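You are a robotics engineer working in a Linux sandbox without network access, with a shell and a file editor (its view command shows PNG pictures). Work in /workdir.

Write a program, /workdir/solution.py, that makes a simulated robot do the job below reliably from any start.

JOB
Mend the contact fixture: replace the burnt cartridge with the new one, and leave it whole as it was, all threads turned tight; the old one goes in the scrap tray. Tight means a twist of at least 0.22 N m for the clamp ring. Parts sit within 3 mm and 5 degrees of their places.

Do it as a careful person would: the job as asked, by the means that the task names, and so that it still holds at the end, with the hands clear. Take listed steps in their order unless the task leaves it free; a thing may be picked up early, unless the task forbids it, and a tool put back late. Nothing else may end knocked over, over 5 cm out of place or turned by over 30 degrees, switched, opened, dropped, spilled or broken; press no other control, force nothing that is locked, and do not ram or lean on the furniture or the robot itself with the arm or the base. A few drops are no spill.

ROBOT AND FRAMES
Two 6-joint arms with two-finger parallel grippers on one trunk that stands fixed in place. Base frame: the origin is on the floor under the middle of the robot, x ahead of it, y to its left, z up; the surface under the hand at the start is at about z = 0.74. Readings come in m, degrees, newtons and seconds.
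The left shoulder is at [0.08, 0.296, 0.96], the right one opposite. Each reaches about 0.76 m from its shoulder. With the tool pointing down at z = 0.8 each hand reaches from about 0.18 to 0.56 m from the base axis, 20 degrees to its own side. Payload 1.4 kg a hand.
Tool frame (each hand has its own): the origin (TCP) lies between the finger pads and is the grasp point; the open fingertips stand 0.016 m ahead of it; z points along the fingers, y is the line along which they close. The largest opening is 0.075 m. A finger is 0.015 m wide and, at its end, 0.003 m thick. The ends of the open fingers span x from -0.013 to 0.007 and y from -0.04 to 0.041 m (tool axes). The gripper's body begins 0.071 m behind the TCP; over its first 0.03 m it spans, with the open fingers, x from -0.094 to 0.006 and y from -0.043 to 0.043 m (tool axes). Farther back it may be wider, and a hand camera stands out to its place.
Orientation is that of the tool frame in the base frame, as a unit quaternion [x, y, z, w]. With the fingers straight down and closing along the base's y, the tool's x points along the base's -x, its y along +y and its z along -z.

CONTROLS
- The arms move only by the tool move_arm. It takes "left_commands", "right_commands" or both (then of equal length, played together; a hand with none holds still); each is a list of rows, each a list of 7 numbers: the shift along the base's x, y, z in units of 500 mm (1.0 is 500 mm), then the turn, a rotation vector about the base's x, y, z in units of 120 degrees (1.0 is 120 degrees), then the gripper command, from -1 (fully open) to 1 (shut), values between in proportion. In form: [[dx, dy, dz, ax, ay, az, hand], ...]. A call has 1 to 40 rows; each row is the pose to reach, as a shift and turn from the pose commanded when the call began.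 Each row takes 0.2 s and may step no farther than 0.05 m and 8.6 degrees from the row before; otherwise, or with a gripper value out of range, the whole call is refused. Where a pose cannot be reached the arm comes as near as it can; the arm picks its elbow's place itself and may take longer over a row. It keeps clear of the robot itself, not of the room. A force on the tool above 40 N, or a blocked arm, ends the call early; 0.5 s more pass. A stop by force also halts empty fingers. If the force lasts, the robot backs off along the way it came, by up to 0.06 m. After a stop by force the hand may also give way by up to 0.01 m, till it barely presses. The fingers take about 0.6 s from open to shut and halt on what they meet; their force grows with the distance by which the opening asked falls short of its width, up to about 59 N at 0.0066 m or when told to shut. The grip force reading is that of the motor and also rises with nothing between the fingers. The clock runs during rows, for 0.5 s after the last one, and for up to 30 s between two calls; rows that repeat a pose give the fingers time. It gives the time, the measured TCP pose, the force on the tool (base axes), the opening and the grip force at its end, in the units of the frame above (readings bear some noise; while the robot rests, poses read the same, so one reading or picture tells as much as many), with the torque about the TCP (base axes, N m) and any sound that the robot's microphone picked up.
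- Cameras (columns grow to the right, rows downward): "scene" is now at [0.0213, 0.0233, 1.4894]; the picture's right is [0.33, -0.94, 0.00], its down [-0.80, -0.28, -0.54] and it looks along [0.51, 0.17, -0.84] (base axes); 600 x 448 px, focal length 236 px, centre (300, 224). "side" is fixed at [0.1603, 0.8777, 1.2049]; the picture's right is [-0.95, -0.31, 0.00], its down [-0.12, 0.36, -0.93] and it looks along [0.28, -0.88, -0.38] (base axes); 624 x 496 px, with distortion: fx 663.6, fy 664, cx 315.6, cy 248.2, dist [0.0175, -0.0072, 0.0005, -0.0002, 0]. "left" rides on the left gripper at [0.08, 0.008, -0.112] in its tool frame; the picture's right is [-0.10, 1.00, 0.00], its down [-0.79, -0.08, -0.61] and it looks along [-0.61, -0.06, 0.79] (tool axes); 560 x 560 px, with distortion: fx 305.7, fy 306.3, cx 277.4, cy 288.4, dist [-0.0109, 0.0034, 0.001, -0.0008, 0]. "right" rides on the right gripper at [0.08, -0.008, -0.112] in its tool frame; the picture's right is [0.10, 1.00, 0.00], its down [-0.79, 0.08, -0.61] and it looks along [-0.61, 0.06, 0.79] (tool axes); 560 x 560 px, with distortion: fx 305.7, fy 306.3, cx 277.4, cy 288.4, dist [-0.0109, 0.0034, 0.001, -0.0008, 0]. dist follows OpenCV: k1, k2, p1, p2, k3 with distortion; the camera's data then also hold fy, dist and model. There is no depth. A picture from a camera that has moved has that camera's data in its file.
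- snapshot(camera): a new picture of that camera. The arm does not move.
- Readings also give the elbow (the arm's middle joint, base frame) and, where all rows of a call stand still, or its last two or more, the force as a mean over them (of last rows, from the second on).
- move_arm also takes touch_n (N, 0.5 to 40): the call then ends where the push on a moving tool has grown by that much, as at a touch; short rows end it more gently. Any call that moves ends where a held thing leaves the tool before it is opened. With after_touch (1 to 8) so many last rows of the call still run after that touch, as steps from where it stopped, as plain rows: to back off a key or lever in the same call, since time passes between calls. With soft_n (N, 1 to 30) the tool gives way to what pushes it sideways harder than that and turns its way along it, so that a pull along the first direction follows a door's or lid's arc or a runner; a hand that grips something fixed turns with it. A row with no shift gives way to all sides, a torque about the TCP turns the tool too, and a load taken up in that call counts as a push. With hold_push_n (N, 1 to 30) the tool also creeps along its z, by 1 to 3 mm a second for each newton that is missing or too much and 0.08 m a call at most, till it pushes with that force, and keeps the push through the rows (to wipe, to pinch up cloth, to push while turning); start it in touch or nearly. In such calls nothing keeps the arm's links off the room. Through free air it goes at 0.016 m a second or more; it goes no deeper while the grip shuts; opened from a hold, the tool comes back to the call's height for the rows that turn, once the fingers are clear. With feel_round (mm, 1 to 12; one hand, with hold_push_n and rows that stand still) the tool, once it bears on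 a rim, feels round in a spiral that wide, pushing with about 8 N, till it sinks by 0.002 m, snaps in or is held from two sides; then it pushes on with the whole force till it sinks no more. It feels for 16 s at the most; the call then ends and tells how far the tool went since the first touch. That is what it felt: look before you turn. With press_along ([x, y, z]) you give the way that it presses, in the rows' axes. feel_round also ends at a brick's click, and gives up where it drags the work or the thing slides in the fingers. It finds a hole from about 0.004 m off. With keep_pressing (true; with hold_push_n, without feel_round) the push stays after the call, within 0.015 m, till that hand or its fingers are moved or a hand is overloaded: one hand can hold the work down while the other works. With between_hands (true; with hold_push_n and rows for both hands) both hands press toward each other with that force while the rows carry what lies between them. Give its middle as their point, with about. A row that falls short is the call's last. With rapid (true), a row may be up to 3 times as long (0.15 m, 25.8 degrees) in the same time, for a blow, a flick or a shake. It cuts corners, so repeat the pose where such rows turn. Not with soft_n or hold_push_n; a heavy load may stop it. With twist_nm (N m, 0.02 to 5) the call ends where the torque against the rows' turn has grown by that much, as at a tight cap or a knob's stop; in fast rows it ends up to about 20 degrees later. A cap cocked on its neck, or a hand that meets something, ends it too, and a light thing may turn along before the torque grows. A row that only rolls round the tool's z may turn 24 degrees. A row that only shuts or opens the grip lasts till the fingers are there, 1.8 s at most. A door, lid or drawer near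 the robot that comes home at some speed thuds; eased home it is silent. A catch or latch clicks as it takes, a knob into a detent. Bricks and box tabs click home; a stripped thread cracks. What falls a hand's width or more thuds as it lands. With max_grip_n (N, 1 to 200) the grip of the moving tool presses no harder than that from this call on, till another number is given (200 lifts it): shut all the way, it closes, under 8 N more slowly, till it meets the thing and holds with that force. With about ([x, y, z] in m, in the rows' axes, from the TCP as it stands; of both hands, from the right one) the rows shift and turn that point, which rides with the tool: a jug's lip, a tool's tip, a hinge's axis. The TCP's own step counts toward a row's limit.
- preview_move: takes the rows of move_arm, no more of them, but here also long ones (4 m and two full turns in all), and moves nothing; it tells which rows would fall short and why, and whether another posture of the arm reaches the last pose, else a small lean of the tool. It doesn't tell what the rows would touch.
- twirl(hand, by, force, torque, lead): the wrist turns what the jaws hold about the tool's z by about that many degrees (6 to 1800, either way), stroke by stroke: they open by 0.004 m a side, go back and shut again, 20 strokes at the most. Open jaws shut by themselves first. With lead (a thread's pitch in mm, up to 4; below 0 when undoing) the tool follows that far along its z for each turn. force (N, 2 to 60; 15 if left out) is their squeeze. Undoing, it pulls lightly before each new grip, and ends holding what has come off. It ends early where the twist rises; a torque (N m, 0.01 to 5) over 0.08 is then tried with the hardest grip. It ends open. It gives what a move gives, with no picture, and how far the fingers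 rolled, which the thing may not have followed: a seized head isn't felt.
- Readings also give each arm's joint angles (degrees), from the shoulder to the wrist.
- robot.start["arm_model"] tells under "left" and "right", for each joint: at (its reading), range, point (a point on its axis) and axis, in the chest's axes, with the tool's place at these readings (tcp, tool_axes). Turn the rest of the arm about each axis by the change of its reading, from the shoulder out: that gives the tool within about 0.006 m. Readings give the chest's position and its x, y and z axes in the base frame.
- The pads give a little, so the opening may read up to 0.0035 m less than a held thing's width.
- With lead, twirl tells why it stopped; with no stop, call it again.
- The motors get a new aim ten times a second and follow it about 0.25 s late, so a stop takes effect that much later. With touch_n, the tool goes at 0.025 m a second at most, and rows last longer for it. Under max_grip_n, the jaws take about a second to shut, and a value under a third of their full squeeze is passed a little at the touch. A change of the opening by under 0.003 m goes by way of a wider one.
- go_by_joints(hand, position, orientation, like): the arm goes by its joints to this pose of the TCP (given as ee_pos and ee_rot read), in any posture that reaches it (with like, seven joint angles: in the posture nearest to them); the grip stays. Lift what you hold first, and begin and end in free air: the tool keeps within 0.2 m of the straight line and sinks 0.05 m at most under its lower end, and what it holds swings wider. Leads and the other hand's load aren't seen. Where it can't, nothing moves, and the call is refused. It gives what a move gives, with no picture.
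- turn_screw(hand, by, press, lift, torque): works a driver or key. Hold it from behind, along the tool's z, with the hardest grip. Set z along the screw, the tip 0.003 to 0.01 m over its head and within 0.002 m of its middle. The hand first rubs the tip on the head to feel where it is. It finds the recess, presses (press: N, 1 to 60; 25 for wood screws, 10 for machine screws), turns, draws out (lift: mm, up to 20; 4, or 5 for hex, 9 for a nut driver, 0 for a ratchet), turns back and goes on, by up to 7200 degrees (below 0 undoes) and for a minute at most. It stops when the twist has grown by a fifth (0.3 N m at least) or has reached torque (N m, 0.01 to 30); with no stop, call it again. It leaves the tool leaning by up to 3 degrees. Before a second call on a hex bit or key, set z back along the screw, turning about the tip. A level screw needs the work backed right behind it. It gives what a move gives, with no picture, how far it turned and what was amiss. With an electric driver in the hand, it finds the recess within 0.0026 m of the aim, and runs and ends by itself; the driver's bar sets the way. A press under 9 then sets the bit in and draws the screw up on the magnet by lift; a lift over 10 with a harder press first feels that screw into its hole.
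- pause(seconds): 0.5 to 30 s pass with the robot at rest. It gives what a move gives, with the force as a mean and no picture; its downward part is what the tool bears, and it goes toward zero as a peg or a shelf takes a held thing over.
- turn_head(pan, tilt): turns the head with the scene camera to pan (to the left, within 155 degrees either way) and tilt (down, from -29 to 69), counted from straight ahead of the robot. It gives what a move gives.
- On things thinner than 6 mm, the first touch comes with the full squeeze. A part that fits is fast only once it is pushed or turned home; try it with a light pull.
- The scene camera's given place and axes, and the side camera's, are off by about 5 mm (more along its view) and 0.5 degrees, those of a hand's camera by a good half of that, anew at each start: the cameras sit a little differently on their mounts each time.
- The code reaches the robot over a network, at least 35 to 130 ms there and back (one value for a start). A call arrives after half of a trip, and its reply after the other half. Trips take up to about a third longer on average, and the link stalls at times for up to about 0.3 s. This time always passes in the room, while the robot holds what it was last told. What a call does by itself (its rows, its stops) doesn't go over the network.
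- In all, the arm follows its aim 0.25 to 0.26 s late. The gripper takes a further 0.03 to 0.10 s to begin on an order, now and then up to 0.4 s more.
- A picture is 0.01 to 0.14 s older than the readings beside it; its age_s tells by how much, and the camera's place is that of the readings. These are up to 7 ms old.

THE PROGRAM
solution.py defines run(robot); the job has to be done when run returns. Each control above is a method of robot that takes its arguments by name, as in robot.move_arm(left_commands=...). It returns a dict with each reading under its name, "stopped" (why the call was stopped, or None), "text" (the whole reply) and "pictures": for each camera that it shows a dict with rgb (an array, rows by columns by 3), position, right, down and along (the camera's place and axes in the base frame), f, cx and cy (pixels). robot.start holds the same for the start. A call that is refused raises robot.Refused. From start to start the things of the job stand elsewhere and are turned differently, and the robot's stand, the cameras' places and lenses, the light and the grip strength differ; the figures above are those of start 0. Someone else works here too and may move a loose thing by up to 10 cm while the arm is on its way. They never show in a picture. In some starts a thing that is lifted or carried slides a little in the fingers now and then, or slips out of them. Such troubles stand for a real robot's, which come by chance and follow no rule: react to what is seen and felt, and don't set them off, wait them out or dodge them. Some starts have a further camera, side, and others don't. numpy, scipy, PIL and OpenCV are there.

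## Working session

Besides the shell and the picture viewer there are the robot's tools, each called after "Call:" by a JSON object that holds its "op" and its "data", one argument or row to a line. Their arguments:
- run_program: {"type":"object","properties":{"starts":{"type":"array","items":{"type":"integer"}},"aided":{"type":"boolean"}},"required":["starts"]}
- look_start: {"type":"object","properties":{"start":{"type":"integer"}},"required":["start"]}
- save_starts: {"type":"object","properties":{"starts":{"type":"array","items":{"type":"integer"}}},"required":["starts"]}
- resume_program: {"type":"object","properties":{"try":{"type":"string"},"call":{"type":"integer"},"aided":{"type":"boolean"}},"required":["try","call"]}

Start 0 reads:
time_s: 0.0
left_ee_pos: [0.3123, 0.2414, 0.9928]
left_ee_rot: [-0.001, 1.0, -0.003, 0.001]
left_wrist_force: [-0.6, -0.6, -0.7]
left_torque: [0.01, 0.0, 0.05]
left_gripper_width: 0.0749
left_grip_force: 0.1
left_joint angles: [11.0, 6.3, 0.0, 95.0, 78.5, 89.6, 11.0]
left_elbow: [0.1079, 0.291, 1.2221]
right_ee_pos: [0.2657, -0.0577, 1.0135]
right_ee_rot: [-0.002, 1.0, 0.001, -0.003]
right_wrist_force: [0.7, 0.0, -0.3]
right_torque: [-0.01, 0.01, 0.01]
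right_gripper_width: 0.0749
right_grip_force: 0.1
right_joint angles: [44.0, 17.7, 0.0, 76.5, 86.0, 89.7, 43.8]
right_elbow: [0.132, -0.23, 1.2119]
chest position: [0.0001, -0.0, 0.9601]
chest axes: [[1.0, 0.0, 0.0], [0.0, 1.0, 0.0], [0.0, 0.0, 1.0]]
head pan, tilt: [19.1, 57.6]
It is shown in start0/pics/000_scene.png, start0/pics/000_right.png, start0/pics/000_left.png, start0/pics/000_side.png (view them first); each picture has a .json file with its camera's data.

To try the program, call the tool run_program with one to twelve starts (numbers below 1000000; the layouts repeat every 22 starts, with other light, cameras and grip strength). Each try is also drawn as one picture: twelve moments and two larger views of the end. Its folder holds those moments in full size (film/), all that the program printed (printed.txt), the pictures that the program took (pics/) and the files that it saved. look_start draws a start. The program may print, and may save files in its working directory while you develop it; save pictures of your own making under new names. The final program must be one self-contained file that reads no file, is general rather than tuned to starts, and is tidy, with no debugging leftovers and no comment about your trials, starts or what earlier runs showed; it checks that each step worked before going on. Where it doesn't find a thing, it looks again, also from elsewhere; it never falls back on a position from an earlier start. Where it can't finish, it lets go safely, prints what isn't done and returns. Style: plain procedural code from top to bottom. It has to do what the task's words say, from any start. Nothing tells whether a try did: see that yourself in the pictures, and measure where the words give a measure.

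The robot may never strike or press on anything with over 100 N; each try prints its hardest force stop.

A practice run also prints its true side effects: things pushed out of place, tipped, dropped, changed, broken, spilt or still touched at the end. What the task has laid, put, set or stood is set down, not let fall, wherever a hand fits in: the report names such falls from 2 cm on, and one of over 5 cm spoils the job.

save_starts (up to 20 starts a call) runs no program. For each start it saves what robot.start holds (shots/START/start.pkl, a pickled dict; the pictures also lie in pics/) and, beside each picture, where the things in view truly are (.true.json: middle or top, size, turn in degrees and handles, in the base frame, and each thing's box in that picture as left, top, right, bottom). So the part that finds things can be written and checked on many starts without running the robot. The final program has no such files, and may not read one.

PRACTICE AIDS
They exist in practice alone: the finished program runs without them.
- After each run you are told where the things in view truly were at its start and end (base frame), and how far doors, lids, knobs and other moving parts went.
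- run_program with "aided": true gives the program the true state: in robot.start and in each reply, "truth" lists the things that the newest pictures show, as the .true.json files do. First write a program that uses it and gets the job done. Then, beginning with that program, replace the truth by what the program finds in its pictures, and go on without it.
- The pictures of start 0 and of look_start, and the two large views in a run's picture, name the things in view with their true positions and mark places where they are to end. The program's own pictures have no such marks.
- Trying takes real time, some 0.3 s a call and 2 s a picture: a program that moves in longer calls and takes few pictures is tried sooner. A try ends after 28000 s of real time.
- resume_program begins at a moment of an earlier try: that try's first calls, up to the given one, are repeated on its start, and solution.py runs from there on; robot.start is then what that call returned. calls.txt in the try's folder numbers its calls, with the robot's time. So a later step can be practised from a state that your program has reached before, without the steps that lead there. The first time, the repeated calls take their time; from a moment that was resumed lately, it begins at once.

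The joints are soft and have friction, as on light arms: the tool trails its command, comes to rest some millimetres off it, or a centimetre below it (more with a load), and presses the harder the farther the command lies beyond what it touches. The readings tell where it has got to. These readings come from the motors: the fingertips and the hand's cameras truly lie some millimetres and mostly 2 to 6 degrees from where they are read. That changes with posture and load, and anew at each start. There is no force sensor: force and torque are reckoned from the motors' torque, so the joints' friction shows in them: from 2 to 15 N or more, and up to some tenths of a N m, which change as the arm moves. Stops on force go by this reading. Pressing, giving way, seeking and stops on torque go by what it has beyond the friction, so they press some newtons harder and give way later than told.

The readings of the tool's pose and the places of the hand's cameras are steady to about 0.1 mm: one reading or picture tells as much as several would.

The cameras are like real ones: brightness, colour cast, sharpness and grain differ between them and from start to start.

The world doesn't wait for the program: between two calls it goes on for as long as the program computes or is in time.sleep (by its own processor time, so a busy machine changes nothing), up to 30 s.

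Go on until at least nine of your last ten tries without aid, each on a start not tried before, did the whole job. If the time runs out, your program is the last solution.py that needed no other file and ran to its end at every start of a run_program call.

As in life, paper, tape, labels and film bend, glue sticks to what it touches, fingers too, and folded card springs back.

```bash
cd /workdir; ls -laR . | head -50; cat start0/pics/*.json; nproc; free -g; python3 -c "import numpy, scipy, cv2, PIL; print(numpy.__version__, scipy.__version__, cv2.__version__, PIL.__version__)"; python3 --version
```

```text
.:
total 16
drwxr-xr-x  4 agent agent 4096 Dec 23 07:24 .
drwxr-xr-x 22 root  root  4096 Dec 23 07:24 ..
drwxr-xr-x  2 agent agent 4096 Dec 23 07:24 pics
drwxr-xr-x  3 agent agent 4096 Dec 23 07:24 start0

./pics:
total 8
drwxr-xr-x 2 agent agent 4096 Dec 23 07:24 .
drwxr-xr-x 4 agent agent 4096 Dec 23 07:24 ..

./start0:
total 12
drwxr-xr-x 3 agent agent 4096 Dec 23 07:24 .
drwxr-xr-x 4 agent agent 4096 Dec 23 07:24 ..
drwxr-xr-x 2 agent agent 4096 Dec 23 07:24 pics

./start0/pics:
total 1576
drwxr-xr-x 2 agent agent   4096 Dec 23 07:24 .
drwxr-xr-x 3 agent agent   4096 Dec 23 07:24 ..
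-rw-r--r-- 1 agent agent    275 Jan  1  1970 000_left.json
-rw-r--r-- 1 agent agent 395487 Jan  1  1970 000_left.png
-rw-r--r-- 1 agent agent    277 Jan  1  1970 000_right.json
-rw-r--r-- 1 agent agent 302809 Jan  1  1970 000_right.png
-rw-r--r-- 1 agent agent    194 Jan  1  1970 000_scene.json
-rw-r--r-- 1 agent agent 424207 Jan  1  1970 000_scene.png
-rw-r--r-- 1 agent agent    277 Jan  1  1970 000_side.json
-rw-r--r-- 1 agent agent 459055 Jan  1  1970 000_side.png
{"position": [0.2313, 0.25, 1.1038], "right": [0.0957, 0.9954, -0.0048], "down": [0.7858, -0.0726, 0.6143], "along": [0.611, -0.0626, -0.7891], "f": 305.7, "cx": 277.4, "cy": 288.4, "fy": 306.3, "dist": [-0.0109, 0.0034, 0.001, -0.0008, 0], "model": "radial", "age_s": 0.048}{"position": [0.1864, -0.0657, 1.1249], "right": [-0.1008, 0.9949, 0.0052], "down": [0.7904, 0.0768, 0.6078], "along": [0.6043, 0.0654, -0.7941], "f": 305.7, "cx": 277.4, "cy": 288.4, "fy": 306.3, "dist": [-0.0109, 0.0034, 0.001, -0.0008, 0], "model": "radial", "age_s": 0.039}{"position": [0.0213, 0.0233, 1.4894], "right": [0.327, -0.945, 0.0], "down": [-0.7983, -0.2762, -0.5352], "along": [0.5057, 0.175, -0.8448], "f": 235.5, "cx": 300.0, "cy": 224.0, "age_s": 0.04}{"position": [0.1603, 0.8777, 1.2049], "right": [-0.9522, -0.3054, 0.0], "down": [-0.1158, 0.3612, -0.9253], "along": [0.2825, -0.8811, -0.3793], "f": 663.6, "cx": 315.6, "cy": 248.2, "fy": 664.0, "dist": [0.0175, -0.0072, 0.0005, -0.0002, 0], "model": "radial", "age_s": 0.03}2
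               total        used        free      shared  buff/cache   available
Mem:               3           0           3           0           0           3
Swap:              0           0           0
2.3.5 1.16.1 4.12.0 12.3.0
Python 3.13.15
```

View /workdir/start0/pics/000_scene.png

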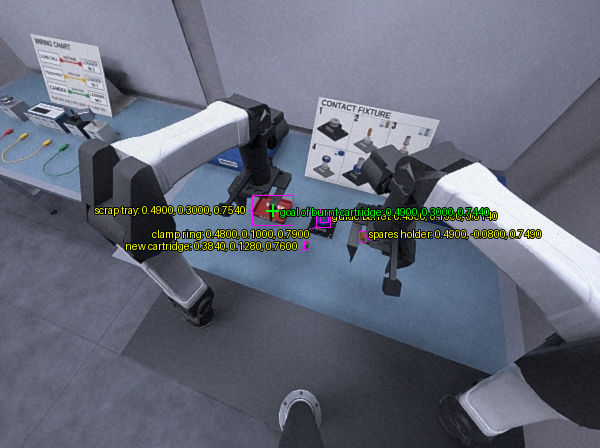

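View /workdir/start0/pics/000_right.png

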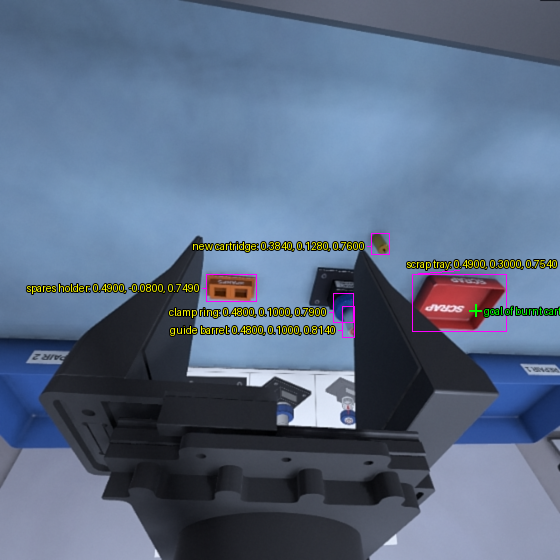

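View /workdir/start0/pics/000_left.png

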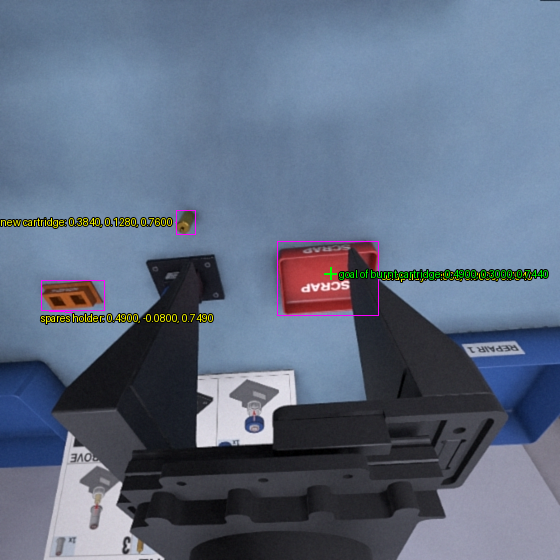

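View /workdir/start0/pics/000_side.png

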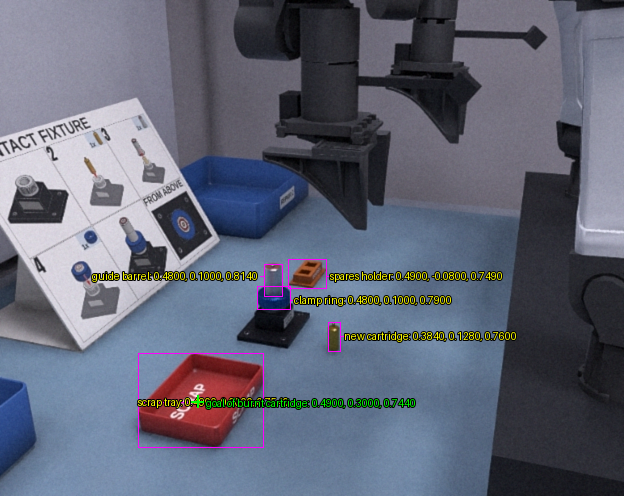

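Call:
{"op": "save_starts", "data": {
  "starts": [0,1,2,3,4,5,6,7,8,9,10,11,12,13,14,15,16,17,18,19]
}}

```text
shots/0: start.pkl, pics/000_scene.true.json, pics/000_right.true.json, pics/000_left.true.json, pics/000_side.true.json
shots/1: start.pkl, pics/000_scene.true.json, pics/000_right.true.json, pics/000_left.true.json, pics/000_side.true.json
shots/2: start.pkl, pics/000_scene.true.json, pics/000_right.true.json, pics/000_left.true.json, pics/000_side.true.json
shots/3: start.pkl, pics/000_scene.true.json, pics/000_right.true.json, pics/000_left.true.json, pics/000_side.true.json
shots/4: start.pkl, pics/000_scene.true.json, pics/000_right.true.json, pics/000_left.true.json, pics/000_side.true.json
shots/5: start.pkl, pics/000_scene.true.json, pics/000_right.true.json, pics/000_left.true.json, pics/000_side.true.json
shots/6: start.pkl, pics/000_scene.true.json, pics/000_right.true.json, pics/000_left.true.json, pics/000_side.true.json
shots/7: start.pkl, pics/000_scene.true.json, pics/000_right.true.json, pics/000_left.true.json, pics/000_side.true.json
shots/8: start.pkl, pics/000_scene.true.json, pics/000_right.true.json, pics/000_left.true.json, pics/000_side.true.json
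shots/9: start.pkl, pics/000_scene.true.json, pics/000_right.true.json, pics/000_left.true.json, pics/000_side.true.json
shots/10: start.pkl, pics/000_scene.true.json, pics/000_right.true.json, pics/000_left.true.json, pics/000_side.true.json
shots/11: start.pkl, pics/000_scene.true.json, pics/000_right.true.json, pics/000_left.true.json, pics/000_side.true.json
shots/12: start.pkl, pics/000_scene.true.json, pics/000_right.true.json, pics/000_left.true.json, pics/000_side.true.json
shots/13: start.pkl, pics/000_scene.true.json, pics/000_right.true.json, pics/000_left.true.json, pics/000_side.true.json
shots/14: start.pkl, pics/000_scene.true.json, pics/000_right.true.json, pics/000_left.true.json, pics/000_side.true.json
shots/15: start.pkl, pics/000_scene.true.json, pics/000_right.true.json, pics/000_left.true.json, pics/000_side.true.json
shots/16: start.pkl, pics/000_scene.true.json, pics/000_right.true.json, pics/000_left.true.json, pics/000_side.true.json
shots/17: start.pkl, pics/000_scene.true.json, pics/000_right.true.json, pics/000_left.true.json, pics/000_side.true.json
shots/18: start.pkl, pics/000_scene.true.json, pics/000_right.true.json, pics/000_left.true.json, pics/000_side.true.json
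shots/19: start.pkl, pics/000_scene.true.json, pics/000_right.true.json, pics/000_left.true.json, pics/000_side.true.json
```

```bash
cd /workdir; ls -R shots | head -40; ls pics | head; cat shots/0/pics/*.true.json
```

```text
shots:
0
1
10
11
12
13
14
15
16
17
18
19
2
3
4
5
6
7
8
9

shots/0:
pics
start.pkl

shots/0/pics:
000_left.json
000_left.png
000_left.true.json
000_right.json
000_right.png
000_right.true.json
000_scene.json
000_scene.png
000_scene.true.json
000_side.json
000_side.png
000_side.true.json

{"time_s": 0.0, "things": [{"name": "new cartridge", "centre": [0.384, 0.128, 0.76], "size": [0.016, 0.016, 0.041], "yaw": -145.0, "tilt": 0, "foot_top_z": [0.74, 0.781], "box": [176, 210, 195, 234]}, {"name": "guide barrel", "centre": [0.48, 0.1, 0.814], "size": [0.033, 0.033, 0.048], "yaw": -90.0, "tilt": 0, "foot_top_z": [0.79, 0.838]}, {"name": "clamp ring", "centre": [0.48, 0.1, 0.79], "size": [0.045, 0.045, 0.017], "yaw": -90.0, "tilt": 0, "foot_top_z": [0.782, 0.799]}, {"name": "scrap tray", "top": [0.49, 0.3, 0.744], "size": [0.12, 0.09], "yaw": -90.0}, {"name": "scrap tray", "centre": [0.49, 0.3, 0.754], "size": [0.13, 0.1, 0.028], "yaw": -90.0, "tilt": 0, "foot_top_z": [0.74, 0.768], "box": [277, 241, 378, 315]}, {"name": "spares holder", "centre": [0.49, -0.08, 0.749], "size": [0.076, 0.042, 0.018], "yaw": -90.0, "tilt": 0, "foot_top_z": [0.74, 0.758], "box": [41, 280, 104, 310]}]}{"time_s": 0.0, "things": [{"name": "new cartridge", "centre": [0.384, 0.128, 0.76], "size": [0.016, 0.016, 0.041], "yaw": -145.0, "tilt": 0, "foot_top_z": [0.74, 0.781], "box": [371, 233, 389, 254]}, {"name": "guide barrel", "centre": [0.48, 0.1, 0.814], "size": [0.033, 0.033, 0.048], "yaw": -90.0, "tilt": 0, "foot_top_z": [0.79, 0.838], "box": [342, 306, 354, 337]}, {"name":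 "clamp ring", "centre": [0.48, 0.1, 0.79], "size": [0.045, 0.045, 0.017], "yaw": -90.0, "tilt": 0, "foot_top_z": [0.782, 0.799], "box": [333, 293, 353, 322]}, {"name": "scrap tray", "top": [0.49, 0.3, 0.744], "size": [0.12, 0.09], "yaw": -90.0}, {"name": "scrap tray", "centre": [0.49, 0.3, 0.754], "size": [0.13, 0.1, 0.028], "yaw": -90.0, "tilt": 0, "foot_top_z": [0.74, 0.768], "box": [412, 274, 506, 331]}, {"name": "spares holder", "centre": [0.49, -0.08, 0.749], "size": [0.076, 0.042, 0.018], "yaw": -90.0, "tilt": 0, "foot_top_z": [0.74, 0.758], "box": [206, 274, 256, 301]}]}{"time_s": 0.0, "things": [{"name": "new cartridge", "centre": [0.384, 0.128, 0.76], "size": [0.016, 0.016, 0.041], "yaw": -145.0, "tilt": 0, "foot_top_z": [0.74, 0.781], "box": [304, 241, 309, 249]}, {"name": "guide barrel", "centre": [0.48, 0.1, 0.814], "size": [0.033, 0.033, 0.048], "yaw": -90.0, "tilt": 0, "foot_top_z": [0.79, 0.838], "box": [320, 209, 328, 222]}, {"name": "clamp ring", "centre": [0.48, 0.1, 0.79], "size": [0.045, 0.045, 0.017], "yaw": -90.0, "tilt": 0, "foot_top_z": [0.782, 0.799], "box": [316, 214, 330, 227]}, {"name": "scrap tray", "top": [0.49, 0.3, 0.744], "size": [0.12, 0.09], "yaw": -90.0}, {"name": "scrap tray", "centre": [0.49, 0.3, 0.754], "size": [0.13, 0.1, 0.028], "yaw": -90.0, "tilt": 0, "foot_top_z": [0.74, 0.768], "box": [252, 195, 293, 225]}, {"name": "spares holder", "centre": [0.49, -0.08, 0.749], "size": [0.076, 0.042, 0.018], "yaw": -90.0, "tilt": 0, "foot_top_z": [0.74, 0.758], "box": [359, 231, 365, 242]}]}{"time_s": 0.0, "things": [{"name": "new cartridge", "centre": [0.384, 0.128, 0.76], "size": [0.016, 0.016, 0.041], "yaw": -145.0, "tilt": 0, "foot_top_z": [0.74, 0.781], "box": [328, 322, 340, 351]}, {"name": "guide barrel", "centre": [0.48, 0.1, 0.814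], "size": [0.033, 0.033, 0.048], "yaw": -90.0, "tilt": 0, "foot_top_z": [0.79, 0.838], "box": [264, 264, 282, 296]}, {"name": "clamp ring", "centre": [0.48, 0.1, 0.79], "size": [0.045, 0.045, 0.017], "yaw": -90.0, "tilt": 0, "foot_top_z": [0.782, 0.799], "box": [257, 286, 290, 309]}, {"name": "scrap tray", "top": [0.49, 0.3, 0.744], "size": [0.12, 0.09], "yaw": -90.0}, {"name": "scrap tray", "centre": [0.49, 0.3, 0.754], "size": [0.13, 0.1, 0.028], "yaw": -90.0, "tilt": 0, "foot_top_z": [0.74, 0.768], "box": [138, 353, 263, 447]}, {"name": "spares holder", "centre": [0.49, -0.08, 0.749], "size": [0.076, 0.042, 0.018], "yaw": -90.0, "tilt": 0, "foot_top_z": [0.74, 0.758], "box": [288, 259, 326, 288]}]}
```

Call:
{"op": "save_starts", "data": {
  "starts": [20,21,22,23,24,25,26,27,28,29,30,31,32,33,34,35,36,37,38,39]
}}

```text
shots/20: start.pkl, pics/000_scene.true.json, pics/000_right.true.json, pics/000_left.true.json, pics/000_side.true.json
shots/21: start.pkl, pics/000_scene.true.json, pics/000_right.true.json, pics/000_left.true.json, pics/000_side.true.json
shots/22: start.pkl, pics/000_scene.true.json, pics/000_right.true.json, pics/000_left.true.json, pics/000_side.true.json
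shots/23: start.pkl, pics/000_scene.true.json, pics/000_right.true.json, pics/000_left.true.json, pics/000_side.true.json
shots/24: start.pkl, pics/000_scene.true.json, pics/000_right.true.json, pics/000_left.true.json, pics/000_side.true.json
shots/25: start.pkl, pics/000_scene.true.json, pics/000_right.true.json, pics/000_left.true.json, pics/000_side.true.json
shots/26: start.pkl, pics/000_scene.true.json, pics/000_right.true.json, pics/000_left.true.json, pics/000_side.true.json
shots/27: start.pkl, pics/000_scene.true.json, pics/000_right.true.json, pics/000_left.true.json, pics/000_side.true.json
shots/28: start.pkl, pics/000_scene.true.json, pics/000_right.true.json, pics/000_left.true.json, pics/000_side.true.json
shots/29: start.pkl, pics/000_scene.true.json, pics/000_right.true.json, pics/000_left.true.json, pics/000_side.true.json
shots/30: start.pkl, pics/000_scene.true.json, pics/000_right.true.json, pics/000_left.true.json, pics/000_side.true.json
shots/31: start.pkl, pics/000_scene.true.json, pics/000_right.true.json, pics/000_left.true.json, pics/000_side.true.json
shots/32: start.pkl, pics/000_scene.true.json, pics/000_right.true.json, pics/000_left.true.json, pics/000_side.true.json
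shots/33: start.pkl, pics/000_scene.true.json, pics/000_right.true.json, pics/000_left.true.json, pics/000_side.true.json
shots/34: start.pkl, pics/000_scene.true.json, pics/000_right.true.json, pics/000_left.true.json, pics/000_side.true.json
shots/35: start.pkl, pics/000_scene.true.json, pics/000_right.true.json, pics/000_left.true.json, pics/000_side.true.json
shots/36: start.pkl, pics/000_scene.true.json, pics/000_right.true.json, pics/000_left.true.json, pics/000_side.true.json
shots/37: start.pkl, pics/000_scene.true.json, pics/000_right.true.json, pics/000_left.true.json, pics/000_side.true.json
shots/38: start.pkl, pics/000_scene.true.json, pics/000_right.true.json, pics/000_left.true.json, pics/000_side.true.json
shots/39: start.pkl, pics/000_scene.true.json, pics/000_right.true.json, pics/000_left.true.json, pics/000_side.true.json
```

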